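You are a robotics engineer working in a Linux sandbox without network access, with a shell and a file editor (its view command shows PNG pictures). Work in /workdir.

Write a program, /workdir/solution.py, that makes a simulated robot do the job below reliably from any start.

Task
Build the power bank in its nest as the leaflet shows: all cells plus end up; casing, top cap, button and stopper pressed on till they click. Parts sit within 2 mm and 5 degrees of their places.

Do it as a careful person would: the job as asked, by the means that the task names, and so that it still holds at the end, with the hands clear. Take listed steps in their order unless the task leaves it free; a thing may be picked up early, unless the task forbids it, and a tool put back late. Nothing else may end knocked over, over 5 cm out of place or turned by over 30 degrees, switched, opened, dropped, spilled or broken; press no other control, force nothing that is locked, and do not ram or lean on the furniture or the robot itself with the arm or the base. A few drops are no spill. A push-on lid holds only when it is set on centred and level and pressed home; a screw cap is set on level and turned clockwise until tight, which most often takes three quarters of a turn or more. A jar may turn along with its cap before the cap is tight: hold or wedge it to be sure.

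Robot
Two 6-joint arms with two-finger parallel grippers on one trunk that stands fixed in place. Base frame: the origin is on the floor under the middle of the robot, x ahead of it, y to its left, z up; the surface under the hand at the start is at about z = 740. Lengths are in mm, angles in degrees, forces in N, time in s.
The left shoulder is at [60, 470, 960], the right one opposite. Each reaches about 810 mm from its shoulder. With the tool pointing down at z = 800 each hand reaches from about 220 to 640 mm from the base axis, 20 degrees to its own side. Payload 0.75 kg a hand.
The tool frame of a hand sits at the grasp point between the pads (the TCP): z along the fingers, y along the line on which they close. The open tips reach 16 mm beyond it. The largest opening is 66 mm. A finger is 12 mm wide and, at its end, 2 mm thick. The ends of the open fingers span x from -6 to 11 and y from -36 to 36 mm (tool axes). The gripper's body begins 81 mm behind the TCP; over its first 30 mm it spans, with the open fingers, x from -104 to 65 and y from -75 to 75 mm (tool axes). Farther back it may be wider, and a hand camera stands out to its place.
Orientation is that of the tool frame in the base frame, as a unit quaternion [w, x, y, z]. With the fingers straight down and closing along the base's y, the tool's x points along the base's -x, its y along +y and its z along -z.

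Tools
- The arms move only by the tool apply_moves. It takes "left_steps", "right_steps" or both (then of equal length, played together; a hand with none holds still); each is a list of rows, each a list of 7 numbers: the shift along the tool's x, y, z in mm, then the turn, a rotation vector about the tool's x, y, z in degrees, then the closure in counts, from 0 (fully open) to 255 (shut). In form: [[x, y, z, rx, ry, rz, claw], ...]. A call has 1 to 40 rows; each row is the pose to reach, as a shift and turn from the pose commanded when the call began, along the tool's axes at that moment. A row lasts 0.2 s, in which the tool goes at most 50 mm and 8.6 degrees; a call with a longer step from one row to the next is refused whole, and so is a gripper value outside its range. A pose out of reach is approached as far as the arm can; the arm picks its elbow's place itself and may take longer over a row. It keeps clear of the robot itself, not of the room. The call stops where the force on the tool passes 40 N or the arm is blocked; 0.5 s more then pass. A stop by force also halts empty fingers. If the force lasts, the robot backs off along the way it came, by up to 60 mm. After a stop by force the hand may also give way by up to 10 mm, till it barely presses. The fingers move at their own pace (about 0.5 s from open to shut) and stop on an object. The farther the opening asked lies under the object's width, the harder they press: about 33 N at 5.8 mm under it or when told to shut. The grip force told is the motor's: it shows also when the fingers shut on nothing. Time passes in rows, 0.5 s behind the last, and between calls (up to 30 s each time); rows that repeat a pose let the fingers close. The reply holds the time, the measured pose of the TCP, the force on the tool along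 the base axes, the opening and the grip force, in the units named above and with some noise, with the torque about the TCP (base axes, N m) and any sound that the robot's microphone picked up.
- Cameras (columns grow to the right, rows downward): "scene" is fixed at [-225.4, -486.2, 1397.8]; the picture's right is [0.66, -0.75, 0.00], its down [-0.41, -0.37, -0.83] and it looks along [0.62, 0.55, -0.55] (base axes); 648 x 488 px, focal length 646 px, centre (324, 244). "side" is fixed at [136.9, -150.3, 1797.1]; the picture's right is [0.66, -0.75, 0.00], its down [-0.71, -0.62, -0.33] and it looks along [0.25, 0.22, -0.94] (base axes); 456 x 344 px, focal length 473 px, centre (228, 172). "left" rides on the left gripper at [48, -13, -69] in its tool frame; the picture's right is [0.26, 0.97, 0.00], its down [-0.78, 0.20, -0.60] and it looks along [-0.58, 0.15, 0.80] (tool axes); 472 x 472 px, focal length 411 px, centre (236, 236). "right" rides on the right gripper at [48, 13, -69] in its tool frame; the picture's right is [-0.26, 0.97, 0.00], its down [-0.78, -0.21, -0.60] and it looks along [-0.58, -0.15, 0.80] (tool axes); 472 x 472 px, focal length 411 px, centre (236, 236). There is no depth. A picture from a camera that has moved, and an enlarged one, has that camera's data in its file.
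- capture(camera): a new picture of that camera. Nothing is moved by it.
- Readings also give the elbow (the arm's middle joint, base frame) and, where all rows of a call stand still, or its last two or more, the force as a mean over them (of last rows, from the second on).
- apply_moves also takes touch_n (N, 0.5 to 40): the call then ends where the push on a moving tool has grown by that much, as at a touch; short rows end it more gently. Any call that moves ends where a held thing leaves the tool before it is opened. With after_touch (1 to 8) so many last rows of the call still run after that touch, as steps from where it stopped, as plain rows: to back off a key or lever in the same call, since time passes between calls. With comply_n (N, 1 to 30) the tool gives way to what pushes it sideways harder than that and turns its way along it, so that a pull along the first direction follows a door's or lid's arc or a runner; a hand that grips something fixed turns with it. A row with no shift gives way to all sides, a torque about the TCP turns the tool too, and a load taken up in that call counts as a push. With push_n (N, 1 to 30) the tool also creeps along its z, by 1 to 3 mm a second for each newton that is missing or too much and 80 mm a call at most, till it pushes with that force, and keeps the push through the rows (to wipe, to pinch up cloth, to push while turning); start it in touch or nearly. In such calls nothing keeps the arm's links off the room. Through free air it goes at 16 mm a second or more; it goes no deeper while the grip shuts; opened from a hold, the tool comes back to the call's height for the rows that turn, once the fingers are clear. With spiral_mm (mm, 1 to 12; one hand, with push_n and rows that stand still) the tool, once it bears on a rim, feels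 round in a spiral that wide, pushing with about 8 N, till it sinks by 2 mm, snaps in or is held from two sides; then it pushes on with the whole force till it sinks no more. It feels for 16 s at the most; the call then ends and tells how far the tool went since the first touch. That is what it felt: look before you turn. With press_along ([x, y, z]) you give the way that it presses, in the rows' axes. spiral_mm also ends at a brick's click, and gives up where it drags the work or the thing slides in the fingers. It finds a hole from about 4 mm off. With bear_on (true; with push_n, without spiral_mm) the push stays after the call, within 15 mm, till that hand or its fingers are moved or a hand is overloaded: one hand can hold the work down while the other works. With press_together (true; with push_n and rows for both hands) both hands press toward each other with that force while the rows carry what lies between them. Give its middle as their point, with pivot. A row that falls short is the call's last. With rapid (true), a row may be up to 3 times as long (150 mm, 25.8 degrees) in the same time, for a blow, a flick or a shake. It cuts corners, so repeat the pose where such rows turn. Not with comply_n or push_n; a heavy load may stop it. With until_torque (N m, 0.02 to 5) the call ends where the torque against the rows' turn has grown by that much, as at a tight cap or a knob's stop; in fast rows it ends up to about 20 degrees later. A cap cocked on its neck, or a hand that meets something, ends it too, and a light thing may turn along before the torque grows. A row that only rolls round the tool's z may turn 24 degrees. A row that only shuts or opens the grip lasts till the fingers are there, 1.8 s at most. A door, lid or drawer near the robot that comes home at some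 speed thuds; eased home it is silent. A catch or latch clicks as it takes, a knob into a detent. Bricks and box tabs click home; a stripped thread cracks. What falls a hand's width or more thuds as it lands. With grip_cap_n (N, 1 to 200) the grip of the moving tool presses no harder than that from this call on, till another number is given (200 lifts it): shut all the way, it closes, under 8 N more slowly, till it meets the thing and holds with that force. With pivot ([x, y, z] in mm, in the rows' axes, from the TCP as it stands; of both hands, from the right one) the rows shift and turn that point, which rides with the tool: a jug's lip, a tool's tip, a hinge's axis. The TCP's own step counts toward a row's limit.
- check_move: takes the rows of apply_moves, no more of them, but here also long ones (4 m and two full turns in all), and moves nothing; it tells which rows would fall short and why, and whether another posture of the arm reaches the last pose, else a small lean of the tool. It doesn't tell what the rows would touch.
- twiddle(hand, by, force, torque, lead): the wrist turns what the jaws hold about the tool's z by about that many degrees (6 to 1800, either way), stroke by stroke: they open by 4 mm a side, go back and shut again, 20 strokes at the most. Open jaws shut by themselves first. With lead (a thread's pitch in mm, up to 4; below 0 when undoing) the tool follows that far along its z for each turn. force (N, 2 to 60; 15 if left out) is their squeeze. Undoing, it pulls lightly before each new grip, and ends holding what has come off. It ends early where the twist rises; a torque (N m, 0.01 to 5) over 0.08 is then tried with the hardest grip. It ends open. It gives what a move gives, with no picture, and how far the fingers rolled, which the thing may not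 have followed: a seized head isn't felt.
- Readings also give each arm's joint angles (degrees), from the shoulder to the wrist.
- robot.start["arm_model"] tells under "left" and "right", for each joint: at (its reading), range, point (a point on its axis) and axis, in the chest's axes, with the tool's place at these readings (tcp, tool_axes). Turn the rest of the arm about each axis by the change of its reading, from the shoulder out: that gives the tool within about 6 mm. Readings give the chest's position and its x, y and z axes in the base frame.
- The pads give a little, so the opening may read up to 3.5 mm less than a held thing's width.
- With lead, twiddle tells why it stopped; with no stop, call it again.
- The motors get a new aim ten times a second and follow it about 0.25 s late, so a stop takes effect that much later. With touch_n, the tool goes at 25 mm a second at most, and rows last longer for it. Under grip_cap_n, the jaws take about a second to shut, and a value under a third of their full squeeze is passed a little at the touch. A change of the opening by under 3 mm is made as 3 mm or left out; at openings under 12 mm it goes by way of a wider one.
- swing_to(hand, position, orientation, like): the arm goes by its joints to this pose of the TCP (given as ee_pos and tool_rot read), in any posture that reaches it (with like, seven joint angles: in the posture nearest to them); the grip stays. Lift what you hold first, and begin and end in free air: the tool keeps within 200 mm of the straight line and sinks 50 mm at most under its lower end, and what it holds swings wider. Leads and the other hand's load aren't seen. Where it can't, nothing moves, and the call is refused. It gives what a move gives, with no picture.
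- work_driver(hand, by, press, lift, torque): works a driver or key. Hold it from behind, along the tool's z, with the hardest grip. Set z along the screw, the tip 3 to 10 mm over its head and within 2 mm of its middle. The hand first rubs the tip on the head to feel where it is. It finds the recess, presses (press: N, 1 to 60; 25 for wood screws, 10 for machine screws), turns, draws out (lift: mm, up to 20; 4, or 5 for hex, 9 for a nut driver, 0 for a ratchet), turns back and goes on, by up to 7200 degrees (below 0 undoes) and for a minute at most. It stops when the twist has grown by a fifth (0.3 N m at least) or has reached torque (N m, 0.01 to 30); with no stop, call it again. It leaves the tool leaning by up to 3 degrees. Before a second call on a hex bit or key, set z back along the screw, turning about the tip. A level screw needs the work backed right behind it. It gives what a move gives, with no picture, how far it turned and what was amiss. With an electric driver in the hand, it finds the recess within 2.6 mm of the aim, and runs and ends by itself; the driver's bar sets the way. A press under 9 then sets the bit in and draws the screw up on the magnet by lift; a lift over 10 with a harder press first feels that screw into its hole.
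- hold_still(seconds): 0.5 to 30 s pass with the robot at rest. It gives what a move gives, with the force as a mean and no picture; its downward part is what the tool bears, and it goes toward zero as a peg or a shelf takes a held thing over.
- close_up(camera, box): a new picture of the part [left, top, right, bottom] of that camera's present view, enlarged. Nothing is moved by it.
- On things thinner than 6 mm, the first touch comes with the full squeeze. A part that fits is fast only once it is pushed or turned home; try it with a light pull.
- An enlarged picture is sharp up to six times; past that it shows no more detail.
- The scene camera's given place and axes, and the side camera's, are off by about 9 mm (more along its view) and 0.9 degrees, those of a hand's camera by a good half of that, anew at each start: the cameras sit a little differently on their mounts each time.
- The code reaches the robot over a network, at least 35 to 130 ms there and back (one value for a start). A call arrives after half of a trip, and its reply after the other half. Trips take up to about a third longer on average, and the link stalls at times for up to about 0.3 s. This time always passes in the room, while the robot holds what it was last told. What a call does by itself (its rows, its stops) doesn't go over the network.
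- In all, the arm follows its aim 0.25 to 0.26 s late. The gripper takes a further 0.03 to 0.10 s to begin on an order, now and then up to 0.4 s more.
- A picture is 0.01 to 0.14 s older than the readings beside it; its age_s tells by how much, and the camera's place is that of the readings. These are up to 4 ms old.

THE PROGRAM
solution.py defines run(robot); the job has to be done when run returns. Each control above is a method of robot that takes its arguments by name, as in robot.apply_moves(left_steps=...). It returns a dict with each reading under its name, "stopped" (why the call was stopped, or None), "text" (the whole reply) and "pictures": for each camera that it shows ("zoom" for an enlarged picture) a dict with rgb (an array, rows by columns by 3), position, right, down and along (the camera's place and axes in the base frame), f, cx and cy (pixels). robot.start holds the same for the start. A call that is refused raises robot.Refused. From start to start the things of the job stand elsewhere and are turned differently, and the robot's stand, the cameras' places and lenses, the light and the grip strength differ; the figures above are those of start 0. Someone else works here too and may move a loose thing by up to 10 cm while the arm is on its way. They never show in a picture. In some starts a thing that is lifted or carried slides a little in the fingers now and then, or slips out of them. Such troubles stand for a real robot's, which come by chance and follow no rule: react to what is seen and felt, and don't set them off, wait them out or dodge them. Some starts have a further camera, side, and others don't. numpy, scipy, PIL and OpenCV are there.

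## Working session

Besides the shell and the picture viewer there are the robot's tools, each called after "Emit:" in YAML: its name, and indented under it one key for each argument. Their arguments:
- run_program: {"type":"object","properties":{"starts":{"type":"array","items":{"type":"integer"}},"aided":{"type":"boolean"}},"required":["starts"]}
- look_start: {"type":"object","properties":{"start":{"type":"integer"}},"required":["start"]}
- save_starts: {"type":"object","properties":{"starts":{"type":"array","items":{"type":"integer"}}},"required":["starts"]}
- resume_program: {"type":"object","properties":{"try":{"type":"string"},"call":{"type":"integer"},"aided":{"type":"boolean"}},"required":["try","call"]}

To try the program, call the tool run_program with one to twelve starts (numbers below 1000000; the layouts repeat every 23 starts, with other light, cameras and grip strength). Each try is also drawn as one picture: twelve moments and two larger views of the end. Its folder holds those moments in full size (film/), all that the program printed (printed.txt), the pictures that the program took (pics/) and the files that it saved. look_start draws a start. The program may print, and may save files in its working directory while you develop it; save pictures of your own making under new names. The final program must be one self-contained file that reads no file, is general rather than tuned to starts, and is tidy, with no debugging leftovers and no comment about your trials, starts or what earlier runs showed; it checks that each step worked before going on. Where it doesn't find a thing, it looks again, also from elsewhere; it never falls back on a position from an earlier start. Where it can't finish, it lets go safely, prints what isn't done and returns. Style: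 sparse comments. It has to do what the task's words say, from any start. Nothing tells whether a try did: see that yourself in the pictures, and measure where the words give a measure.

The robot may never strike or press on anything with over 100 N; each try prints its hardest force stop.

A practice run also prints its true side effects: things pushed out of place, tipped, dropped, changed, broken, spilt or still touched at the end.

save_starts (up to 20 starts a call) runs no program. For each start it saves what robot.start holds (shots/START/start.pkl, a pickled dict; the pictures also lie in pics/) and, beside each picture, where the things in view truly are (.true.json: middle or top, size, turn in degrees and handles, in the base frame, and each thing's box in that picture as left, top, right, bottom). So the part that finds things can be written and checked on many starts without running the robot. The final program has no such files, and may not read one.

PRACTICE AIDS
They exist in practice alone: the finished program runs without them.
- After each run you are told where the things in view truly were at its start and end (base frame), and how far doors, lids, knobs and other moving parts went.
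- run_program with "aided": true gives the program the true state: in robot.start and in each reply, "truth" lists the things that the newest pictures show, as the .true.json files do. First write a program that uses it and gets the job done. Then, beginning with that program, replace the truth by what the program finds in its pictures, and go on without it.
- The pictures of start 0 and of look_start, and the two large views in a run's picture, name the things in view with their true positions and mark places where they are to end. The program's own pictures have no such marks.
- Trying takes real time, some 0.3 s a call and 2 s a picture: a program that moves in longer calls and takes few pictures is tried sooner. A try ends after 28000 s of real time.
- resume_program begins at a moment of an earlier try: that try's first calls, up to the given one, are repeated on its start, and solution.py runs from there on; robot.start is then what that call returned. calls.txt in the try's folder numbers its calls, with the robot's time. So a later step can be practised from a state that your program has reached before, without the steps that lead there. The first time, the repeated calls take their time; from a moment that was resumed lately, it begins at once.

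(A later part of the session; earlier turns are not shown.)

```bash
cd /workdir && cat src/k_job.py dev/hooks.py dev/guard.py dev/fits.py dev/build.sh
```

```text
# ---------------------------------------------------------------- the job

SURVEY = [(250, 430, 0), (430, 430, 0), (440, 270, 0), (420, 100, -15), (250, 50, 0), (250, 240, 0)]


def orbit(arm, target, distances, slants, headings=(-180, 180), count=4000):
    """Random tool poses in which the camera looks at the target, from within those ranges."""
    rng = np.random.default_rng(count)
    distance, slant, heading, roll, u, v = (rng.uniform(*span, count) for span in (
        distances, slants, headings, (-180, 180), (-8, 8), (-20, 3)))
    R = about(2, heading) @ about(1, 180 - slant)
    return pose(target - distance[:, None] * R[..., 2], R @ about(2, roll) @ about(0, v) @ about(1, u)) @ inv(arm.lens())


def box_of(mesh, T):
    return apply(T, list(itertools.product(*zip(mesh.lo, mesh.hi))))


def corners(mesh):
    return np.array([(x, y, mesh.lo[2]) for x in (mesh.lo[0], mesh.hi[0]) for y in (mesh.lo[1], mesh.hi[1])])


class Table:
    """What is known of the things on the table, and the looking that keeps it so."""

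    def __init__(self, robot):
        self.rig = Rig(robot)
        self.arms = self.rig.arms
        self.furniture, self.loose, self.built = [], [], []
        self.fixed = np.full(EXTENT, TABLE, np.float32)

    def heights(self, without=(), built=True):
        things = [thing for thing in self.loose + self.built * built if thing not in without]
        return np.maximum(self.fixed, height_map([thing.body() for thing in things]))

    def room(self, without=()):
        return Room(self.heights(without))

    def high(self, arm, x, y, yaw, z=990):
        return arm.joints(pose((x, y * arm.side, z), about(2, yaw * arm.side) @ DOWN))

    def other(self, arm):
        return self.arms[arm is self.arms[0]]

    def travel(self, arm, q, room=None, margin=90):
        """Takes the arm to the joint angles q, and first parks the other if that is in the way."""
        room, other = room or self.room(), self.other(arm)
        path, home = self.rig.course(arm, q, room), self.high(other, *SURVEY[0])
        if between_arms(arm, path, other).min() < margin and np.abs(other.q - home).max() > 6:
            other.opening = other.opening if other.load else 66
            self.rig.follow({other: self.rig.course(other, home, room)})
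        self.rig.follow({arm: path}, wait=1)

    def sweep(self, stops=SURVEY):
        """Pictures of the whole table from above; the arms take turns over its middle."""
        shots = []
        for k in range(len(stops)):
            goals = {arm: self.high(arm, *stops[(k + lag) % len(stops)]) for arm, lag in zip(self.arms, (0, len(stops) // 2))}
            if k == 0:
                self.rig.follow({self.arms[0]: subdivided(self.arms[0].q, [goals[self.arms[0]]], 42)})
            self.rig.follow({arm: subdivided(arm.q, [q], 42) for arm, q in goals.items()}, wait=1)
            shots += [self.rig.shot(arm) for arm in self.arms]
        return shots

    def viewpoints(self, arm, T, X, room, share=0.99):
        """Joint angles for those tool poses T that leave the hand room and give its camera a free view of the points X."""
        q = arm.joints(T)
        good = (strain(q) < 2) & (T[:, 0, 3] > 200) & (T[:, 2, 2] < -0.4)
        T, q = T[good], q[good]
        camera = T @ arm.lens()
        u = arm.camera.pixels(apply(inv(camera), X))
        at = np.clip(u.astype(int), 0, arm.camera.size - 1)
        shown = arm.camera.inside(u, 12) & (self.windows[arm][at[..., 1], at[..., 0]] > 0)
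        line = X + np.linspace(0.12, 1, 16)[:, None, None, None] * (camera[:, None, :3, 3] - X)
        shown &= np.all(line[..., 2] > room.tight[cell_of(line)], 0)
        good = shown.mean(1) >= share
        if good.any():
            good[good] = room.over(room.wide, T[good], np.r_[opened(np.r_[FINGER_ENDS, FINGER_ROOTS], 66), HAND_BODY]) > 20
        return q[good]

    def calibrate(self, shots):
        """Finds the nest and learns each arm's errors from looking at it from several sides."""
        fits = [(shot, fit) for shot in shots if (fit := sight_nest(shot))]
        if not fits:
            raise Trouble('the nest is not in sight')
        self.nest = nest = Thing('nest', levelled(max(fits, key=lambda f: f[1].score)[1].T, TABLE + 10))
        sightings = [Sighting(shot, nest, fit) for shot, fit in fits if norm(gap(fit.T, nest.T)[:2]) < 70]
        anchor = {nest: (nest.T, spread((100, 100, 0.2), (0.05, 0.05, 20)))}
        calibrate(self.arms, sightings, anchor)
        for shot in shots:
            shot.place()
        backdrop = [(thing.mesh, shifted(thing.T, -20 * EX)) for thing in find_furniture(Evidence(shots, nest))]
        room = Room(height_map(backdrop, TABLE + 95), height_map(backdrop))
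        for arm in self.arms:
            q = self.viewpoints(arm, orbit(arm, nest.T[:3, 3], (200, 330), (0, 50), count=9000), box_of(*nest.body()), room, 0.7)
            seen = 0
            for _ in range(9):
                J = arm.sway(q, np.tile(nest.T[:3, 3], (len(q), 1))) / np.sqrt(np.diag(MODEL_ERROR))[:, None]
                gain = np.linalg.slogdet(J @ arm.doubt @ np.swapaxes(J, 1, 2) + np.eye(6))[1]
                best = q[np.argmax(gain - np.abs(q - arm.q).max(1) / 150)]
                q = q[np.abs(q - best).max(1) > 20]
                self.travel(arm, best, room)
                shots.append(self.rig.shot(arm))
                fit = sight_nest(shots[-1], nest)
                if fit:
                    sightings.append(Sighting(shots[-1], nest, fit))
                    calibrate(self.arms, sightings, anchor)
                    seen += sightings[-1].misfit < 40
                if seen == 5:
                    break
            if seen < 3:
                raise Trouble('the nest could not be seen well enough')
        for shot in shots:
            shot.place()

    def survey(self):
        shots = self.sweep()
        self.windows = {shot.arm: 1 - shot.cover(shot.fingers(), margin=4) for shot in shots[:2]}
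        self.calibrate(shots)
        evidence = Evidence(shots, self.nest)
        evidence.furniture = self.furniture = [self.nest] + find_furniture(evidence)
        self.area = work_area(evidence)
        self.loose = choose_parts(find_parts(evidence, KINDS, self.area), {name: kind.count for name, kind in KINDS.items()})
        for thing in self.loose:
            thing.shots = best_shots(shots, thing.mesh, thing.T, 4)
            if thing.kind in ('green plate', 'red plate', 'board') and abs(thing.T[2, 3] - TABLE - 13) < 3:
                thing.T = levelled(thing.T, TABLE + 13)
                self.furniture.append(Thing('riser', thing.T))
        self.fixed = height_map([thing.body() for thing in self.furniture])

    def around(self, X, without=()):
        """Bodies near the point X that may hide others."""
        things = [thing for thing in self.loose + self.built + self.furniture if thing.kind in (*KINDS, 'nest', 'cell mat')]
        bodies = [thing.body() for thing in things if thing not in without and norm(thing.middle() - X) < 60 + max(thing.mesh.hi)]
        return bodies + [(arm.load.mesh, arm.tool() @ arm.grasp) for arm in self.arms if arm.load and arm.load not in without]


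# ------------------------------------------------ dev hooks
import pickle,time,sys,traceback,os
np.set_printoptions(precision=2,suppress=True,linewidth=200)
_LOG=open('log.txt','w',buffering=1); _N=[0]; _TRUTH={}; _PIC=[0]; _T0=time.time()
_KIND={'bottom cap':'bottom cap','green contact plate':'green plate','black cell holder':'black holder','round cell':'cell','orange cell holder':'orange holder','red contact plate':'red plate','control board':'board','outer casing':'casing','top cap':'top cap','power button':'button','dust stopper':'stopper'}
def say(*a): print('[%d]'%_N[0],*a,file=_LOG)
class Spy:
    def __init__(s,r): s._r=r; s.start=r.start; s.Refused=r.Refused
    def __getattr__(s,name):
        f=getattr(s._r,name)
        def g(**kw):
            r=f(**kw); _N[0]+=1
            if name in('capture','close_up'): _TRUTH['now']=r.get('truth',[])
            else:
                h=[k[:-6] for k in kw if k.endswith('_steps')]; o={k:v for k,v in kw.items() if not k.endswith('_steps')}
                extra=[l for l in r['text'].split('\n') if not re.match(r'(time|left_|right_|chest|(left|right) joints allow)',l) and l.strip()]
                for a in h[:1] or ['left','right']:
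                    print('   %d t%.0f/%.0f %s n%d'%(_N[0],r['time'],time.time()-_T0,a[0],len(kw.get(a+'_steps',[]))),r[a+'_ee_pos'],'F',r[a+'_contact_force'],'w',r[a+'_grip_width'],r[a+'_gripper_force'],o or '',r['stopped'] or '',' | '.join(extra),file=_LOG)
            return r
        return g
def truth_of(kind,X):
    c=[t for t in _TRUTH.get('now',[]) if _KIND.get(t['name'],t['name'])==kind]
    t=min(c,key=lambda t:norm(np.subtract(t['centre'],X)),default=None)
    return t and '%s yaw %g tilt %g z%s'%(t['centre'],t['yaw'],t['tilt'],t['foot_top_z'])
def told(T,mesh):
    return '%s yaw %.1f tilt %.1f'%(apply(T,(mesh.lo+mesh.hi)/2).round(1),np.degrees(np.arctan2(T[1,0],T[0,0])),angle(T[:3,2],EZ))
def draw(view,bodies,others=(),name=''):
    im=np.ascontiguousarray(view.rgb[...,::-1]); im=cv2.resize((255*(im/255.)**.7).astype(np.uint8),None,fx=1.5,fy=1.5,interpolation=cv2.INTER_CUBIC)
    if bodies:
        X,u,n,st=visible_edges(view,list(bodies),[*others,*view.fingers()],500)
        if len(u):
            o,s=edge_candidates(view,u,n,st,3); ok=(s*np.exp(-.5*(o/.8)**2)).max(1)>.3
            for p,k in zip(u*1.5,ok): im[max(int(p[1])-1,0):int(p[1])+1,max(int(p[0])-1,0):int(p[0])+1]=(0,255,0) if k else (0,0,255)
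    _PIC[0]+=1; cv2.putText(im,'%d [%d] %s'%(_PIC[0],_N[0],name),(3,18),0,.6,(0,255,255),2); os.makedirs('fits',exist_ok=True); cv2.imwrite('fits/%03d.jpg'%_PIC[0],im)
_refit=Builder.refit
def refit(self,thing,shots,cov,*a,**k):
    f=_refit(self,thing,shots,cov,*a,**k)
    draw(shots[-1],[(thing.mesh,f.T)],self.around(thing.middle(),[thing])+self.other(shots[-1].arm).fingers(),thing.kind+' %.2f'%f.score)
    say('fit#%d'%_PIC[0],thing.kind,'s%.2f n%d'%(f.score,f.points),'moved',gap(f.T,thing.T),told(f.T,thing.mesh),'TRUE',truth_of(thing.kind,thing.middle()))
    return f
Builder.refit=refit
def save(job,name):
    th=lambda L:[(t.kind,t.T,{k:v for k,v in t.__dict__.items() if k not in('kind','T','mesh','shots')}) for t in L]
    D=dict(call=_N[0],arms=[{k:v for k,v in a.__dict__.items() if k not in('load','camera')} for a in job.arms],loads=[a.load and th([a.load]) for a in job.arms],furniture=th(job.furniture),loose=th(job.loose),built=th(job.built),area=job.area,fixed=job.fixed,windows=[job.windows[a] for a in job.arms])
    pickle.dump(D,open('%s.pkl'%name,'wb')); say('SAVED',name,'call',_N[0])
class _Start:
    def __init__(s,st): s.start=st
def restore(robot,path,start):
    D=pickle.load(open(path,'rb')); job=Builder(_Start(pickle.load(open('/workdir/shots/%d/start.pkl'%start,'rb')))); job.rig.robot=robot; _N[0]=D['call']
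    def th(L):
        out=[]
        for k,T,d in L: out.append(Thing(k,T)); out[-1].__dict__.update(d)
        return out
    for a,d,l in zip(job.arms,D['arms'],D['loads']): a.__dict__.update(d); a.load=l and th(l)[0]
    job.furniture,job.loose,job.built,job.area,job.fixed=th(D['furniture']),th(D['loose']),th(D['built']),D['area'],D['fixed']; job.nest=job.furniture[0]; job.windows=dict(zip(job.arms,D['windows']))
    return job
_shot=Rig.shot
def shot(self,arm,X=None):
    s=_shot(self,arm,X); os.makedirs('shots',exist_ok=True); job=_JOB[0]
    pickle.dump(dict(rgb=cv2.imencode('.png',s.rgb)[1],f=s.f,centre=s.centre,T=s.T,arm=arm.name,fingers=[[T for m,T in a.fingers()] for a in self.arms],truth=_TRUTH.get('now'),
        things=[(t.kind,t.T) for t in job.loose+job.built+job.furniture],load=[(a.load.kind,a.tool()@a.grasp) for a in self.arms if a.load]),open('shots/%04d.pkl'%_N[0],'wb'))
    return s
Rig.shot=shot
_JOB=[None]; _init=Builder.__init__
def init(self,robot): _init(self,robot); _JOB[0]=self
Builder.__init__=init
import signal,os,threading,time as _time
def _guard(limit):
    def boom(*a): raise KeyboardInterrupt('watchdog')
    try: signal.signal(signal.SIGALRM,boom); signal.alarm(int(limit))
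    except ValueError: print('no alarm')
    t=threading.Timer(limit+40,lambda:os._exit(3)); t.daemon=True; t.start()
import sys,cv2,glob,numpy as np
d=glob.glob('/workdir/runs/%s*'%sys.argv[1])[0]; cols=int(sys.argv[2]); ids=[]
for a in sys.argv[3:]:
    ids+=range(int(a.split('-')[0]),int(a.split('-')[-1])+1)
ims=[cv2.imread('%s/fits/%03d.jpg'%(d,i)) for i in ids]; w=min(708,1560//cols)
ims=[cv2.resize(i,(w,w),interpolation=cv2.INTER_AREA) for i in ims if i is not None]
while len(ims)%cols: ims.append(ims[0]*0)
cv2.imwrite('/workdir/tmp/m1.png',np.vstack([np.hstack(ims[i:i+cols]) for i in range(0,len(ims),cols)]))
#!/bin/bash
# build.sh [files...] -> solution.py
cd /workdir; cat "$@" > solution.py; python3 -m py_compile solution.py && wc -l solution.py
```

```bash
cd /workdir && cat src/d_vision.py src/g_calib.py
```

```text
# ---------------------------------------------------------------- fitting shapes to pictures

class View:
    """A picture with its camera's pose T (axes: right, down, along)."""

    def __init__(self, picture):
        self.rgb = np.asarray(picture['rgb'])[..., :3]
        self.f, self.centre = picture['f'], np.array([picture['cx'], picture['cy']], float)
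        axes = np.c_[picture['right'], picture['down'], picture['along']]
        self.T = pose(picture['position'], Rotation.from_matrix(axes).as_matrix())
        self.size = np.array(self.rgb.shape[1::-1])
        self.soft = cv2.GaussianBlur(self.rgb.astype(np.float32), (0, 0), 0.7)

    def pixels(self, Xc):
        return self.centre + self.f * Xc[..., :2] / np.maximum(Xc[..., 2:], 1e-3)

    def project(self, X):
        return self.pixels(apply(inv(self.T), X))

    def rays(self, u):
        d = (np.asarray(u, float) - self.centre) / self.f
        return np.concatenate([d, np.ones(d.shape[:-1] + (1,))], -1)

    def on_plane(self, u, z):
        d = self.rays(u) @ self.T[:3, :3].T
        return self.T[:3, 3] + d * ((z - self.T[2, 3]) / np.minimum(d[..., 2], -1e-3))[..., None]

    def inside(self, u, margin=0):
        return np.all((u >= margin) & (u <= self.size - margin), -1)

    def sample(self, u):
        u = (u - 0.5).astype(np.float32)
        return cv2.remap(self.soft, u[..., 0], u[..., 1], cv2.INTER_LINEAR, borderMode=cv2.BORDER_REPLICATE)


def cast(view, bodies, u):
    """For each pixel the depth, body number and colour of the first (mesh, pose) hit."""
    depth, owner, colour = np.full(len(u), np.inf), np.full(len(u), -1), np.zeros((len(u), 3))
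    rays, x, y = view.rays(u), u[:, 0].astype(np.float32), u[:, 1].astype(np.float32)
    for number, (mesh, T) in enumerate(bodies):
        M = inv(view.T) @ T
        corners = apply(M, list(itertools.product(*zip(mesh.lo, mesh.hi))))
        if corners[:, 2].max() < 5:
            continue
        near = np.arange(len(u))
        if corners[:, 2].min() > 5:
            box = view.pixels(corners)
            near = np.flatnonzero(np.all((u >= box.min(0)) & (u <= box.max(0)), 1))
            if not len(near):
                continue
        tri, normal = apply(M, mesh.tri), mesh.normal @ M[:3, :3].T
        offset = np.sum(normal * tri[:, 0], 1)
        front = np.flatnonzero((offset < 0) & (tri[:, :, 2].max(1) > 5))
        tri = tri[front]
        px = view.pixels(tri).astype(np.float32)
        lo, hi = px.min(1), px.max(1)
        cut = tri[:, :, 2].min(1) < 5
        lo[cut], hi[cut] = -1e6, 1e6
        xs, ys = x[near, None], y[near, None]
        p, t = np.nonzero((xs >= lo[:, 0]) & (xs <= hi[:, 0]) & (ys >= lo[:, 1]) & (ys <= hi[:, 1]))
        p = near[p]
        walls = np.cross(tri, np.roll(tri, -1, 1))
        hit = np.all(np.einsum('nkj,nj->nk', walls[t], rays[p]) <= 0, 1)
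        p, t = p[hit], front[t[hit]]
        z = offset[t] / np.minimum(np.sum(normal[t] * rays[p], 1), -1e-9)
        order = np.argsort(-z)
        order = order[z[order] < depth[p[order]]]
        p, t = p[order], t[order]
        depth[p], owner[p] = z[order], number
        colour[p] = TONES[mesh.paint[t]] * (0.55 + 0.45 * np.clip(mesh.normal[t] @ T[2, :3], -0.3, 1))[:, None]
    return depth, owner, colour


def tone(colour):
    return np.log(np.asarray(colour) + 10.0)


def visible_edges(view, bodies, others, count):
    """About count points on the edges of the bodies that should show, with the step in tone across each."""
    pieces = []
    for mesh, T in bodies:
        eye = apply(inv(T), view.T[:3, 3])
        facing = (np.sum(mesh.normal * (eye - mesh.tri[:, 0]), 1) > 0)[mesh.beside]
        pieces.append(apply(T, mesh.ends[np.where(mesh.sharp, facing.any(1), facing.sum(1) == 1)]))
    ends = np.concatenate(pieces)
    cam = apply(inv(view.T), ends)
    length = norm(np.diff(view.pixels(cam), axis=1)[:, 0])
    length = np.where(cam[:, :, 2].min(1) > 10, np.minimum(length, 1000), 0)
    total = np.cumsum(length)
    pitch = np.clip(total[-1] / count / 2, 2.5, 14)
    s = np.arange(pitch / 2, total[-1], pitch)
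    index = np.searchsorted(total, s)
    t = ((total[index] - s) / length[index])[:, None]
    a, b = cam[index, 0], cam[index, 1]
    Xc = a + t * (b - a)
    u = view.pixels(Xc)
    along = unit(view.pixels(b) - view.pixels(a))
    seen = view.inside(u, 4)
    Xc, u, n = Xc[seen], u[seen], along[seen, ::-1] * (1, -1)
    hits = cast(view, bodies + others, np.r_[u - 1.2 * n, u + 1.2 * n])
    depth, owner, colour = (h.reshape(2, len(u), *h.shape[1:]) for h in hits)
    slack = 1.0 + 6 * Xc[:, 2] / view.f
    own = (owner >= 0) & (owner < len(bodies)) & (np.abs(depth - Xc[:, 2]) < slack)
    keep = own.any(0) & (depth > Xc[:, 2] - slack).all(0)
    # What lies beyond an outline may be the table or something white.
    steps = np.stack([np.diff(tone(np.where(owner[..., None] < 0, PAINT[ground], colour)), axis=0)[0]
                      for ground in ('table', 'white')], 1)
    keep &= norm(steps).max(1) > 0.22
    return apply(view.T, Xc[keep]), u[keep], n[keep], steps[keep]


def hue(step):
    return step - step.mean(-1, keepdims=True)


def likeness(change, steps, noise, least=0.0):
    size, expected = norm(change)[..., None], norm(steps)[:, None]
    cos = (change @ np.swapaxes(unit(steps), 1, 2)) / (size + 1e-6)
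    strength = np.clip(size / np.clip(0.6 * expected, 3 * noise, 10 * noise), 0, 1) * (size > noise) * (expected > least)
    return (np.clip((cos - 0.45) / 0.4, 0, 1) * strength).max(-1)


def edge_candidates(view, u, n, steps, reach, most=4):
    """Offsets along n at which the picture shows a step like the expected one, and how well it does."""
    t = np.arange(-reach - 2, reach + 3)
    line = u[:, None] + t[None, :, None] * n[:, None]
    side = (n[:, ::-1] * (1.5, -1.5))[:, None]
    c = (view.sample(line) + view.sample(line + side) + view.sample(line - side)) / 3
    slope = norm(c[:, 2:] - c[:, :-2])
    left, mid, right = slope[:, :-2], slope[:, 1:-1], slope[:, 2:]
    logs = tone(c)
    change = logs[:, 4:] - logs[:, :-4]
    score = np.maximum(likeness(change, steps, 0.07), likeness(hue(change), hue(steps), 0.05, 0.17))
    score *= (mid >= left) & (mid > right) & (mid > 2.0) & view.inside(line[:, 2:-2], 2)
    offset = t[2:-2] + 0.5 * (left - right) / np.minimum(left - 2 * mid + right, -1e-6)
    best = np.argsort(-score * (1 - 0.3 * (t[2:-2] / reach) ** 2), 1)[:, :most]
    score = np.take_along_axis(score, best, 1)
    return np.where(score > 0, np.take_along_axis(offset, best, 1), 0), score


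def edge_jacobian(view, X, n, origin):
    Xc = apply(inv(view.T), X)
    g = np.c_[n, -np.sum(n * Xc[:, :2], 1) / Xc[:, 2]] * (view.f / Xc[:, 2:]) @ view.T[:3, :3].T
    return np.c_[g, np.cross(X - origin, g) * np.pi / 180]


SCATTER = np.random.default_rng(0).normal(size=(800, 6))
EDGE_WEIGHT = 0.5


class Fit:
    """The pose T at which a rigid group of (mesh, pose in the group) best matches the views.

    cov is the covariance of the guess; others are (mesh, pose) that may hide the group.
    score is the share of expected edge points found, info what the pictures alone tell about T.
    """

    def __init__(self, views, group, guess, cov, others=(), count=300, rounds=4):
        self.T, self.score, self.points, self.info = guess, 0.0, 0, np.zeros((6, 6))
        prior, search = np.linalg.inv(cov), cov
        for _ in range(rounds):
            bodies = [(mesh, self.T @ local) for mesh, local in group]
            rows = []
            for view in views:
                X, u, n, steps = visible_edges(view, bodies, [*others, *view.fingers()], count)
                if len(X):
                    J = edge_jacobian(view, X, n, self.T[:3, 3])
                    sigma = np.percentile(np.sqrt(np.sum(J @ search * J, 1)), 90)
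                    reach = int(np.clip(2.5 * sigma + 2, 4, 45))
                    rows.append((J, *edge_candidates(view, u, n, steps, reach), np.full(len(J), reach)))
            if sum(len(r[0]) for r in rows) < 12:
                self.score, self.points = 0.0, 0
                return
            J, offset, score, reach = (np.concatenate(x) for x in zip(*rows))
            step = self.settle(J, offset, score, reach.max(), search, prior, gap(self.T, guess))
            self.T = nudged(self.T, step)
            motion = np.abs(J @ step).max()
            if motion < 1.0:
                break
            search = np.linalg.inv(prior + J.T @ J / len(J) / min(0.4 * motion + 0.7, 6) ** 2)

    def settle(self, J, offset, score, reach, search, prior, past):
        # Edges of a rare direction, such as a long part's ends, get as much say as all the others.
        leverage = np.sum(J @ np.linalg.inv(J.T @ J + np.linalg.inv(search) * len(J) / 4) * J, 1)
        say = leverage / leverage.sum() / 2 + 0.5 / len(J)
        d = np.zeros((1, 6))
        width = max(reach / 6, 1.2)
        if reach > 5:
            some = np.unique(np.searchsorted(np.cumsum(say), (np.arange(160) + 0.5) / 160))
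            t = np.arange(-reach - 1, reach + 2)
            root = np.linalg.cholesky(search).T
            for sigma, scale, kept in ((width, 1.2, 20), (max(width / 2, 1.0), 0.4, 8)):
                table = (score[some, None] * np.exp(-0.5 * ((t[:, None] - offset[some, None]) / sigma) ** 2)).max(-1)
                table[:, [0, -1]] = 0
                tries = np.r_[d, np.resize(d, SCATTER.shape) + SCATTER @ root * scale]
                at = np.clip(np.rint(tries @ J[some].T).astype(int) + reach + 1, 0, len(t) - 1)
                d = tries[np.argsort(-table[np.arange(len(table)), at].sum(1))[:kept]]
            d = np.r_[d, np.zeros((1, 6))]
        for sigma in np.r_[np.geomspace(max(0.7 * width, 1.3), 0.7, 4 if reach <= 5 else 7), 0.6, 0.6]:
            r = offset - (d @ J.T)[..., None]
            w = score * np.exp(-0.5 * (r / sigma) ** 2)
            found = w.max(-1)
            w *= EDGE_WEIGHT * min(1, 1 / sigma) / (w.sum(-1, keepdims=True) + 0.25)
            H = J.T @ (w.sum(-1)[..., None] * J)
            d = d + np.linalg.solve(H + prior, ((w * r).sum(-1) @ J - (past + d) @ prior)[..., None])[..., 0]
        best = np.argmax(found @ say * min(len(J), 80) - 0.5 * np.sum((past + d) @ prior * (past + d), 1))
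        self.score, self.points, self.info = found[best] @ say, len(J), H[best]
        return d[best]


# ---------------------------------------------------------------- calibrating the arms

MODEL_ERROR = spread(0.3, 0.1)


class Thing:
    """A rigid thing on the table: its pose, and the covariance of that pose."""

    def __init__(self, kind, T, cov=None):
        self.kind, self.mesh, self.T, self.cov, self.shots = kind, SHAPES[kind], T, cov, []

    def body(self):
        return self.mesh, self.T

    def middle(self):
        return apply(self.T, (self.mesh.lo + self.mesh.hi) / 2)


def both(R):
    return np.kron(np.eye(2), R)


class Sighting:
    """A thing's pose as one shot gave it, in the camera's axes."""

    def __init__(self, shot, thing, fit):
        self.shot, self.thing, self.M = shot, thing, inv(shot.T) @ fit.T
        R = both(shot.T[:3, :3])
        self.weight = R.T @ fit.info @ np.linalg.inv(np.eye(6) + MODEL_ERROR @ fit.info) @ R


def calibrate(arms, sightings, anchors):
    """Finds the arms' errors and the poses of the things seen; anchors maps a thing to its prior (pose, covariance)."""
    things = list(anchors)
    size = 36 + 6 * len(things)
    for turn in range(6):
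        H, g = np.zeros((size, size)), np.zeros(size)
        H[:36, :36] = np.diag(np.tile(ERROR_SIZES, 2) ** -2.0)
        g[:36] = -H[:36, :36] @ np.concatenate([arm.error for arm in arms])
        for k, thing in enumerate(things):
            own = slice(36 + 6 * k, 42 + 6 * k)
            H[own, own] = np.linalg.inv(anchors[thing][1])
            g[own] = H[own, own] @ gap(anchors[thing][0], thing.T)
        for s in sightings:
            s.shot.place()
            seen, R = s.shot.T @ s.M, both(s.shot.T[:3, :3])
            r, W = gap(s.thing.T, seen), R @ s.weight @ R.T
            s.misfit = r @ W @ r
            if turn:
                W = W / (1 + s.misfit / (300 / 3 ** min(turn, 3)))
            J = np.c_[s.shot.arm.sway(s.shot.q, seen[:3, 3]), -np.eye(6)]
            at = np.r_[18 * arms.index(s.shot.arm) + np.arange(18), 36 + 6 * things.index(s.thing) + np.arange(6)]
            H[np.ix_(at, at)] += J.T @ W @ J
            g[at] += J.T @ W @ r
        C = np.linalg.inv(H)
        step = C @ g
        for k, arm in enumerate(arms):
            own = slice(18 * k, 18 * k + 18)
            arm.error, arm.doubt = arm.error + step[own], C[own, own]
        for k, thing in enumerate(things):
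            own = slice(36 + 6 * k, 42 + 6 * k)
            thing.T, thing.cov = nudged(thing.T, step[own]), C[own, own]


def view_doubt(shot, X):
    """Covariance of where a shot puts a thing at X, from what is unknown about its arm."""
    J = shot.arm.sway(shot.q, X)
    return J @ shot.arm.doubt @ J.T + MODEL_ERROR
```

```bash
cd /workdir && cat src/h_find.py src/b_mesh.py
```

```text
# ---------------------------------------------------------------- finding things

HUES = {'red': (-12, 10, 0.5), 'orange': (12, 32, 0.55), 'yellow': (35, 58, 0.5), 'green': (105, 162, 0.4),
        'blue': (213, 240, 0.42), 'purple': (255, 305, 0.3)}
TABLE_TONE = np.array([102.0, 127, 142])
NEST_PAINT = {'black': 'base', 'grey': 'base', 'green': 'green', 'yellow': 'yellow'}


class Shot(View):
    """A hand camera's picture, whose pose follows the arm's calibration."""

    def __init__(self, picture, arm):
        super().__init__(picture)
        self.arm, self.q, self.width, self.masks = arm, arm.q, arm.width, {}
        self.place()
        some = self.soft[::4, ::4]
        h, s, v = cv2.split(cv2.cvtColor(some / 255, cv2.COLOR_RGB2HSV))
        table = (h > 180) & (h < 225) & (s > 0.18) & (s < 0.5) & (v > 0.3)
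        if table.sum() > 300:
            arm.balance = TABLE_TONE / np.median(some[table], 0)
        self.balance = arm.balance.astype(np.float32)

    def place(self):
        self.T = self.arm.tool(self.q) @ self.arm.lens()

    def fingers(self):
        return [(mesh, self.arm.tool(self.q) @ pose((0, side * self.width / 2, 0))) for side, mesh in FINGERS.items()]

    def mask(self, colour):
        if not self.masks:
            rgb = self.soft * self.balance
            h, s, v = cv2.split(cv2.cvtColor(rgb / 255, cv2.COLOR_RGB2HSV))
            found = {name: ((h - lo) % 360 < hi - lo) & (s > least) & (v > 0.12) for name, (lo, hi, least) in HUES.items()}
            logs = np.log((rgb + 2) / (TABLE_TONE + 2).astype(np.float32))
            light, warmth = logs[..., 1], logs[..., 0] - logs[..., 2]
            found['black'] = (light < -0.45) & (((s < 0.25) & (warmth > 0.15)) | (light < -1.3))
            found['grey'] = (light > -0.6) & (light < 0.3) & (s < 0.2) & (warmth > 0.2) & (warmth + 0.3 * light < 0.46)
            found['bright'] = (light > 0) & (s < 0.2) & (warmth > 0.2)
            found['not table'] = (np.abs(warmth) > 0.2) | (light < -0.9)
            self.masks = {name: m.astype(np.uint8) for name, m in found.items()}
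        return self.masks[colour]

    def cover(self, bodies, paint=None, margin=2):
        """Where in the picture the bodies, or their faces of one paint, should show."""
        image = np.zeros(self.size[::-1], np.uint8)
        for mesh, T in bodies:
            tri = apply(inv(self.T) @ T, mesh.tri)
            front = (np.sum(np.cross(tri[:, 1], tri[:, 2]) * tri[:, 0], 1) < 0) & (tri[:, :, 2].min(1) > 3)
            corners = np.rint(self.pixels(tri) - 0.5).astype(np.int32)
            for k in np.argsort(mesh.tri[:, :, 2].mean(1)):
                if front[k]:
                    cv2.fillConvexPoly(image, corners[k], int(paint in (None, list(PAINT)[mesh.paint[k]])))
        return cv2.dilate(image, np.ones((2 * margin + 1,) * 2, np.uint8))

    def clear(self):
        """The pixels that look down at the table past the fingers."""
        u = np.stack(np.meshgrid(*(np.linspace(0, n, 30) for n in self.size)), -1)
        steep = cv2.resize((unit(self.rays(u)) @ -self.T[2, :3]).astype(np.float32), tuple(self.size)) > 0.45
        return steep.astype(np.uint8) * (1 - self.cover(self.fingers(), margin=8))


def nest_guesses(shot):
    """Poses of the nest that would explain a green or yellow stripe in the picture."""
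    for colour, end in (('green', 1), ('yellow', -1)):
        for contour in cv2.findContours(shot.mask(colour), cv2.RETR_EXTERNAL, cv2.CHAIN_APPROX_NONE)[0]:
            if len(contour) < 30:
                continue
            (x, y), sides, turn = cv2.minAreaRect(shot.on_plane(contour[:, 0] + 0.5, TABLE + 6)[:, :2].astype(np.float32))
            if 33 < max(sides) < 56 and 4 < min(sides) < 12.5:
                R = about(2, (turn + 90 * (sides[1] > sides[0])) % 180 - 180)
                yield pose((x, y, TABLE + 10) - R @ (30 * end, -25.9, 0), R)


ALONE = np.eye(4)


def sight_nest(shot, nest=None):
    """The best fit of the nest in one shot, or None."""
    tries = [(T, spread((4, 4, 10), 2.5)) for T in nest_guesses(shot)
             if (norm(gap(T, nest.T)[:2]) < 70 if nest else 300 < T[0, 3] < 750 and abs(T[1, 3]) < 450)]
    if nest:
        tries.append((nest.T, view_doubt(shot, nest.T[:3, 3]) + spread(1, 0.3)))
    fits = [Fit([shot], [(SHAPES['nest'], ALONE)], T, cov, rounds=5) for T, cov in tries]
    return max((fit for fit in fits if fit.score > 0.42 and fit.points > 120), key=lambda fit: fit.score, default=None)


def levelled(T, z):
    return pose((*T[:2, 3], z), about(2, np.degrees(np.arctan2(T[1, 0], T[0, 0]))))


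GRID, ORIGIN, EXTENT = 2.0, np.array([180.0, -640.0]), (370, 650)


def cell_of(X):
    """Row and column of points in the maps of the table."""
    at = np.clip(np.rint((X[..., :2] - ORIGIN) / GRID).astype(int), 0, np.array(EXTENT) - 1)
    return at[..., 0], at[..., 1]


class Evidence:
    """Maps of how much of a colour the shots show at some height over the table."""

    def __init__(self, shots, nest, furniture=()):
        self.shots, self.nest, self.furniture, self.layers, self.maps = shots, nest, furniture, {}, {}

    def at(self, colour, z):
        if colour not in self.layers:
            self.layers[colour] = []
            for shot in self.shots:
                valid, mask = shot.clear, shot.mask(colour)
                if colour == 'grey':
                    mask = mask | shot.mask('bright') * (1 - shot.cover([thing.body() for thing in self.furniture], margin=3))
                if colour in NEST_PAINT:
                    valid = valid * (1 - shot.cover([self.nest.body()], NEST_PAINT[colour]))
                self.layers[colour].append(np.dstack([mask * valid, valid]) * np.uint8(255))
        z = 2 * round(z / 2)
        if (colour, z) not in self.maps:
            plane = np.array([[0, GRID, ORIGIN[0]], [GRID, 0, ORIGIN[1]], [0, 0, z], [0, 0, 1]])
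            total = np.zeros(EXTENT + (2,), np.float32)
            for shot, layer in zip(self.shots, self.layers[colour]):
                K = np.array([[shot.f, 0, shot.centre[0] - 0.5], [0, shot.f, shot.centre[1] - 0.5], [0, 0, 1]])
                total += cv2.warpPerspective(layer, K @ (inv(shot.T) @ plane)[:3], EXTENT[::-1],
                                             flags=cv2.WARP_INVERSE_MAP | cv2.INTER_LINEAR)
            self.maps[colour, z] = total[..., 0] / (total[..., 1] + 40), total[..., 1] / 255
        return self.maps[colour, z]

    def search(self, colour, slices, yaws, allowed, most, least, ring=0.5, holes=1):
        """Peaks (score, x, y, yaw) of how well level slices (z, outline) lie in the colour, with little of it round them."""
        rows, columns = np.nonzero(allowed & (self.at(colour, slices[0][0])[0] > least))
        if not len(rows):
            return []
        half = int(max(norm(points).max() for _, points in slices) / GRID) + 6
        window = np.s_[max(rows.min() - half - 8, 0):rows.max() + half + 8,
                       max(columns.min() - half - 8, 0):columns.max() + half + 8]
        maps = [cv2.morphologyEx(self.at(colour, z)[0][window], cv2.MORPH_CLOSE, np.ones((holes, holes))) for z, _ in slices]
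        scores = []
        for yaw in yaws:
            each = []
            for shown, (_, points) in zip(maps, slices):
                inner = np.zeros((2 * half + 1,) * 2, np.uint8)
                corners = (points @ about(2, yaw)[:2, :2].T)[:, ::-1] / GRID + half
                cv2.fillConvexPoly(inner, np.rint(corners * 16).astype(np.int32), 1, shift=4)
                outer = cv2.dilate(inner, np.ones((7, 7), np.uint8)) - inner
                inner = cv2.erode(inner, np.ones((3, 3), np.uint8)) if inner.sum() > 60 else inner
                kernel = (inner / inner.sum() - ring * outer / outer.sum()).astype(np.float32)
                each.append(cv2.filter2D(shown, -1, kernel))
            scores.append(0.5 * (np.min(each, 0) + np.mean(each, 0)))
        best, which = np.max(scores, 0) * allowed[window], np.argmax(scores, 0)
        peaks = []
        for _ in range(most):
            i, j = np.unravel_index(np.argmax(best), best.shape)
            if best[i, j] < least:
                break
            peaks.append((best[i, j], *(ORIGIN + GRID * np.array([i + window[0].start, j + window[1].start])), yaws[which[i, j]]))
            cv2.circle(best, (int(j), int(i)), max(half - 6, 12) * 2 // 3, 0, -1)
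        return peaks


def region(x0, x1, y0, y1):
    allowed = np.zeros(EXTENT, bool)
    (i0, i1), (j0, j1) = cell_of(np.array([[x0, y0], [x1, y1]]))
    allowed[i0:i1, j0:j1] = True
    return allowed


def find_furniture(evidence):
    """The mats on either side of the nest, and the leaflet and the box behind it."""
    x, y = evidence.nest.T[:2, 3]
    things = []
    for kind, z, length, width, area in (
            ('cell mat', 6, 205, 290, (-140, 40, -340, -140)), ('narrow mat', 6, 150, 290, (-140, 40, 130, 360)),
            ('leaflet', 0, 420, 20, (110, 200, -110, 110)), ('box', 0, 150, 20, (150, 270, -480, -280))):
        slices = [(TABLE + z, outline(length, width, 0)[:, :2])]
        for _, px, py, yaw in evidence.search('not table', slices, np.arange(-114, -65, 1.5),
                                              region(*np.add(area, (x, x, y, y))), 1, 0.3, ring=0.8):
            things.append(Thing(kind, pose((px, py, TABLE), about(2, yaw))))
    return things


def height_map(bodies, floor=TABLE):
    heights = np.full(EXTENT, floor, np.float32)
    for mesh, T in bodies:
        X = apply(T, mesh.skin)
        np.maximum.at(heights, cell_of(X), X[:, 2].astype(np.float32))
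    return heights


def resting(mesh, R, x, y, ground):
    """The pose with rotation R, the middle over (x, y) and the lowest point on the ground."""
    middle = R @ (mesh.lo + mesh.hi) / 2
    return pose((x - middle[0], y - middle[1], ground - (mesh.tri @ R[2]).min()), R)


def apart(kind, A, B):
    """The angle between two rotations of a part, twins counted as the same."""
    if KINDS[kind].is_round:
        return angle(A[:, 2], B[:, 2])
    return min(norm(rotvec(A @ twin @ B.T)) for twin in KINDS[kind].twins)


def centred(mesh):
    return pose((mesh.lo + mesh.hi) / 2)


def best_shots(shots, mesh, T, most):
    """The shots that show most of a body, and that from near."""
    X = apply(T, mesh.skin[::len(mesh.skin) // 40])
    worth = []
    for shot in shots:
        Xc = apply(inv(shot.T), X)
        u = shot.pixels(Xc)
        shown = shot.inside(u, 2) & (Xc[:, 2] > 20)
        share = shot.clear[u[shown, 1].astype(int), u[shown, 0].astype(int)].sum() / len(X)
        worth.append(share ** 2 / Xc[:, 2].mean() if share > 0.25 else 0)
    return [shots[k] for k in np.argsort(worth)[::-1][:most] if worth[k] > 0]


def fit_part(shots, mesh, T, cov, others=(), **options):
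    """A fit about the body's middle, so that doubt about its turn does not move it."""
    M = centred(mesh)
    fit = Fit(shots, [(mesh, inv(M))], T @ M, cov, others, **options)
    fit.T = fit.T @ inv(M)
    return fit


def slices_of(mesh, rest, floor):
    """Level outlines of a resting part: its top face, or two cuts through a tall one."""
    X = apply(resting(mesh, rest, 500, 0, floor), mesh.skin)
    heights = height_map([(mesh, resting(mesh, rest, 500, 0, floor))], 0)
    tall = X[:, 2].max() - floor
    cuts = [(floor + tall * k, tall / 8) for k in (0.3, 0.85)] if tall > 35 else [(np.median(heights[heights > 0]), 99)]
    return [(z, cv2.convexHull((X[np.abs(X[:, 2] - z) < reach, :2] - (500, 0)).astype(np.float32))[:, 0]) for z, reach in cuts]


def find_parts(evidence, kinds, allowed):
    """Candidates (worth, thing) for the kinds of part, the best first."""
    ground = np.minimum(height_map([thing.body() for thing in evidence.furniture]), TABLE + 6)
    hiding = [thing.body() for thing in evidence.furniture if thing.kind in ('nest', 'cell mat')]
    found = []
    for name in kinds:
        kind, mesh = KINDS[name], SHAPES[name]
        is_long, riser = mesh.hi[0] > 45, 7 * (name in ('green plate', 'red plate', 'board'))
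        for rest, likely in kind.rests:
            slices = slices_of(mesh, rest, TABLE + (13 if riser else 2))
            yaws = np.arange(0, 360 if 0.1 < abs(rest[2, 2]) < 0.9 else 180, 30 if max(mesh.hi) < 20 else 7.5)
            if apart(name, rest, about(2, 90) @ rest) < 1:
                yaws = [0]
            for match, x, y, yaw in evidence.search(kind.colour, slices, yaws, allowed, kind.count + 5, 0.3,
                                                    holes=7 if is_long and name != 'casing' else 1):
                R = about(2, yaw) @ rest
                cov = spread((4, 2.5, 3), (7, 3, 3), about(2, yaw)) if is_long else spread(2.5, 7)
                for R in [R, HALF_TURN @ R][:1 + (apart(name, R, HALF_TURN @ R) > 179)]:
                    floor = np.median(ground[cell_of(apply(resting(mesh, R, x, y, 0), mesh.skin[::50]))])
                    T = resting(mesh, R, x, y, floor + max(riser, 1))
                    fit = fit_part(best_shots(evidence.shots, mesh, T, 4), mesh, T, cov, hiding, count=120, rounds=5)
                    found.append((likely * fit.score * match, Thing(name, fit.T)))
    return sorted(found, key=lambda f: -f[0])


def choose_parts(candidates, wanted, present=()):
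    """The best candidates that do not take up the same room, as many of each kind as wanted."""
    chosen = []
    for worth, thing in candidates:
        if worth > 0.13 and sum(t.kind == thing.kind for t in chosen) < wanted[thing.kind] and not any(
                KINDS[t.kind].colour == KINDS[thing.kind].colour and overlapping(t, thing) for t in [*chosen, *present]):
            chosen.append(thing)
    return chosen


def overlapping(a, b):
    for one, other in ((a, b), (b, a)):
        X = apply(inv(other.T) @ one.T, one.mesh.skin[::20])
        if np.all((X > other.mesh.lo - (0, 0, 4)) & (X < other.mesh.hi + (0, 0, 4)), 1).mean() > 0.2:
            return True
    return False


def work_area(evidence):
    """Where the parts of this job can lie: on the table, off the leaflet and the next station."""
    x, y = evidence.nest.T[:2, 3]
    other, seen = evidence.at('not table', TABLE)
    table = cv2.morphologyEx(((other < 0.2) & (seen > 0.5)).astype(np.uint8), cv2.MORPH_OPEN, np.ones((5, 5)))
    table *= region(x - 300, x + 400, y - 485, y + 520)
    rows, columns = (np.flatnonzero(table.sum(axis) > 40) for axis in (1, 0))
    (x0, y0), (x1, y1) = ORIGIN + GRID * np.array([[rows[0], columns[0]], [rows[-1], columns[-1]]])
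    behind = height_map([thing.body() for thing in evidence.furniture if thing.kind in ('leaflet', 'box')]) > TABLE + 20
    return region(x0 + 8, x1, y0, y1 - 8) & ~behind

# ---------------------------------------------------------------- shapes

PAINT = {
    'black': (45, 45, 48), 'hole': (30, 30, 31), 'base': (55, 57, 64), 'white': (175, 175, 165),
    'silver': (170, 172, 175), 'grey': (118, 122, 126), 'ink': (60, 62, 66), 'table': (85, 122, 148),
    'green': (30, 115, 55), 'pcb': (34, 96, 58), 'yellow': (170, 128, 22), 'orange': (180, 88, 30),
    'red': (155, 42, 38), 'blue': (30, 58, 122), 'purple': (92, 42, 128), 'finger': (30, 30, 31),
}
TONES = np.array(list(PAINT.values()), float)


def outline(length, width, z, radius=0.0, x=0.0, y=0.0, steps=4):
    """A level loop: a rectangle, its corners rounded if a radius is given."""
    points = []
    for k, (sx, sy) in enumerate(((1, 1), (-1, 1), (-1, -1), (1, -1))):
        for a in np.radians(90 * k + (np.linspace(0, 90, steps + 1) if radius else np.zeros(1))):
            points.append((x + sx * (length / 2 - radius) + radius * np.cos(a),
                           y + sy * (width / 2 - radius) + radius * np.sin(a), z))
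    return np.array(points)


def circle(diameter, z, x=0.0, y=0.0, n=24):
    a = np.arange(n) * 2 * np.pi / n
    return np.c_[x + diameter / 2 * np.cos(a), y + diameter / 2 * np.sin(a), np.full(n, z)]


def square_round(x0, x1, width, z, x, n=24):
    """A rectangle as a loop that pairs point for point with a circle about x."""
    d = circle(2, 0, n=n)[:, :2]
    d /= np.abs(d).max(1, keepdims=True)
    return np.c_[x + d[:, 0] * np.where(d[:, 0] > 0, x1 - x, x - x0), d[:, 1] * width / 2, np.full(n, z)]


def patch(loop, paint):
    return [(loop[0], loop[i], loop[i + 1], paint) for i in range(1, len(loop) - 1)]


def loft(loops, paint, ends=True):
    """Skin over loops that run up the outside and down the inside; paint is one name or one per band."""
    paints = [paint] * (len(loops) + 1) if isinstance(paint, str) else paint
    faces = patch(loops[0][::-1], paints[0]) + patch(loops[-1], paints[-1]) if ends else []
    for a, b, colour in zip(loops, loops[1:], paints[1:]):
        for i in range(len(a)):
            faces += [(a[i - 1], a[i], b[i], colour), (a[i - 1], b[i], b[i - 1], colour)]
    return faces


def block(length, width, z0, z1, paint, x=0.0, y=0.0, radius=0.0):
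    return loft([outline(length, width, z, radius, x, y) for z in (z0, z1)], paint)


def moved(faces, T):
    return [(*apply(T, f[:3]), f[3]) for f in faces]


class Mesh:
    """Painted triangles and the edges between them that can show in a picture."""

    def __init__(self, faces):
        tri = np.array([f[:3] for f in faces])
        normal = np.cross(tri[:, 1] - tri[:, 0], tri[:, 2] - tri[:, 0])
        keep = norm(normal) > 1e-9
        self.tri, self.normal = tri[keep], unit(normal[keep])
        self.paint = np.array([list(PAINT).index(f[3]) for f in faces])[keep]
        self.lo, self.hi = self.tri.min((0, 1)), self.tri.max((0, 1))
        keys = [[tuple(v) for v in t] for t in np.round(self.tri, 3).tolist()]
        sides = {}
        for i, t in enumerate(keys):
            for k in range(3):
                sides.setdefault(tuple(sorted((t[k - 1], t[k]))), []).append((i, k))
        edges = []
        for users in sides.values():
            (i, k), j = users[0], users[-1][0]
            cos = self.normal[i] @ self.normal[j]
            alike = i != j and self.paint[i] == self.paint[j]
            if not (alike and cos > 0.9999):
                edges.append((i, j, k, not (alike and cos > 0.85)))
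        i, j, k, sharp = np.array(edges).T
        self.ends = np.stack([self.tri[i, k - 1], self.tri[i, k]], 1)
        self.beside, self.sharp = np.c_[i, j], sharp > 0


    def skin(self):
        """Points all over the surface, close enough to leave no gap in a height map."""
        points = []
        for tri in self.tri:
            a, b, c = np.roll(tri, -np.argmin(norm(np.roll(tri, -1, 0) - np.roll(tri, -2, 0))), 0)
            s = np.linspace(0, 1, int(max(norm(b - a), norm(c - a)) / 1.2) + 2)[:, None, None]
            t = np.linspace(0, 1, int(norm(c - b) / 1.2) + 2)[:, None]
            points.append((a + s * (b - a + t * (c - b))).reshape(-1, 3))
        points = np.concatenate(points)
        return points[np.unique(np.floor(points / 0.9) @ (1, 2 ** 12, 2 ** 24), return_index=True)[1]]
```

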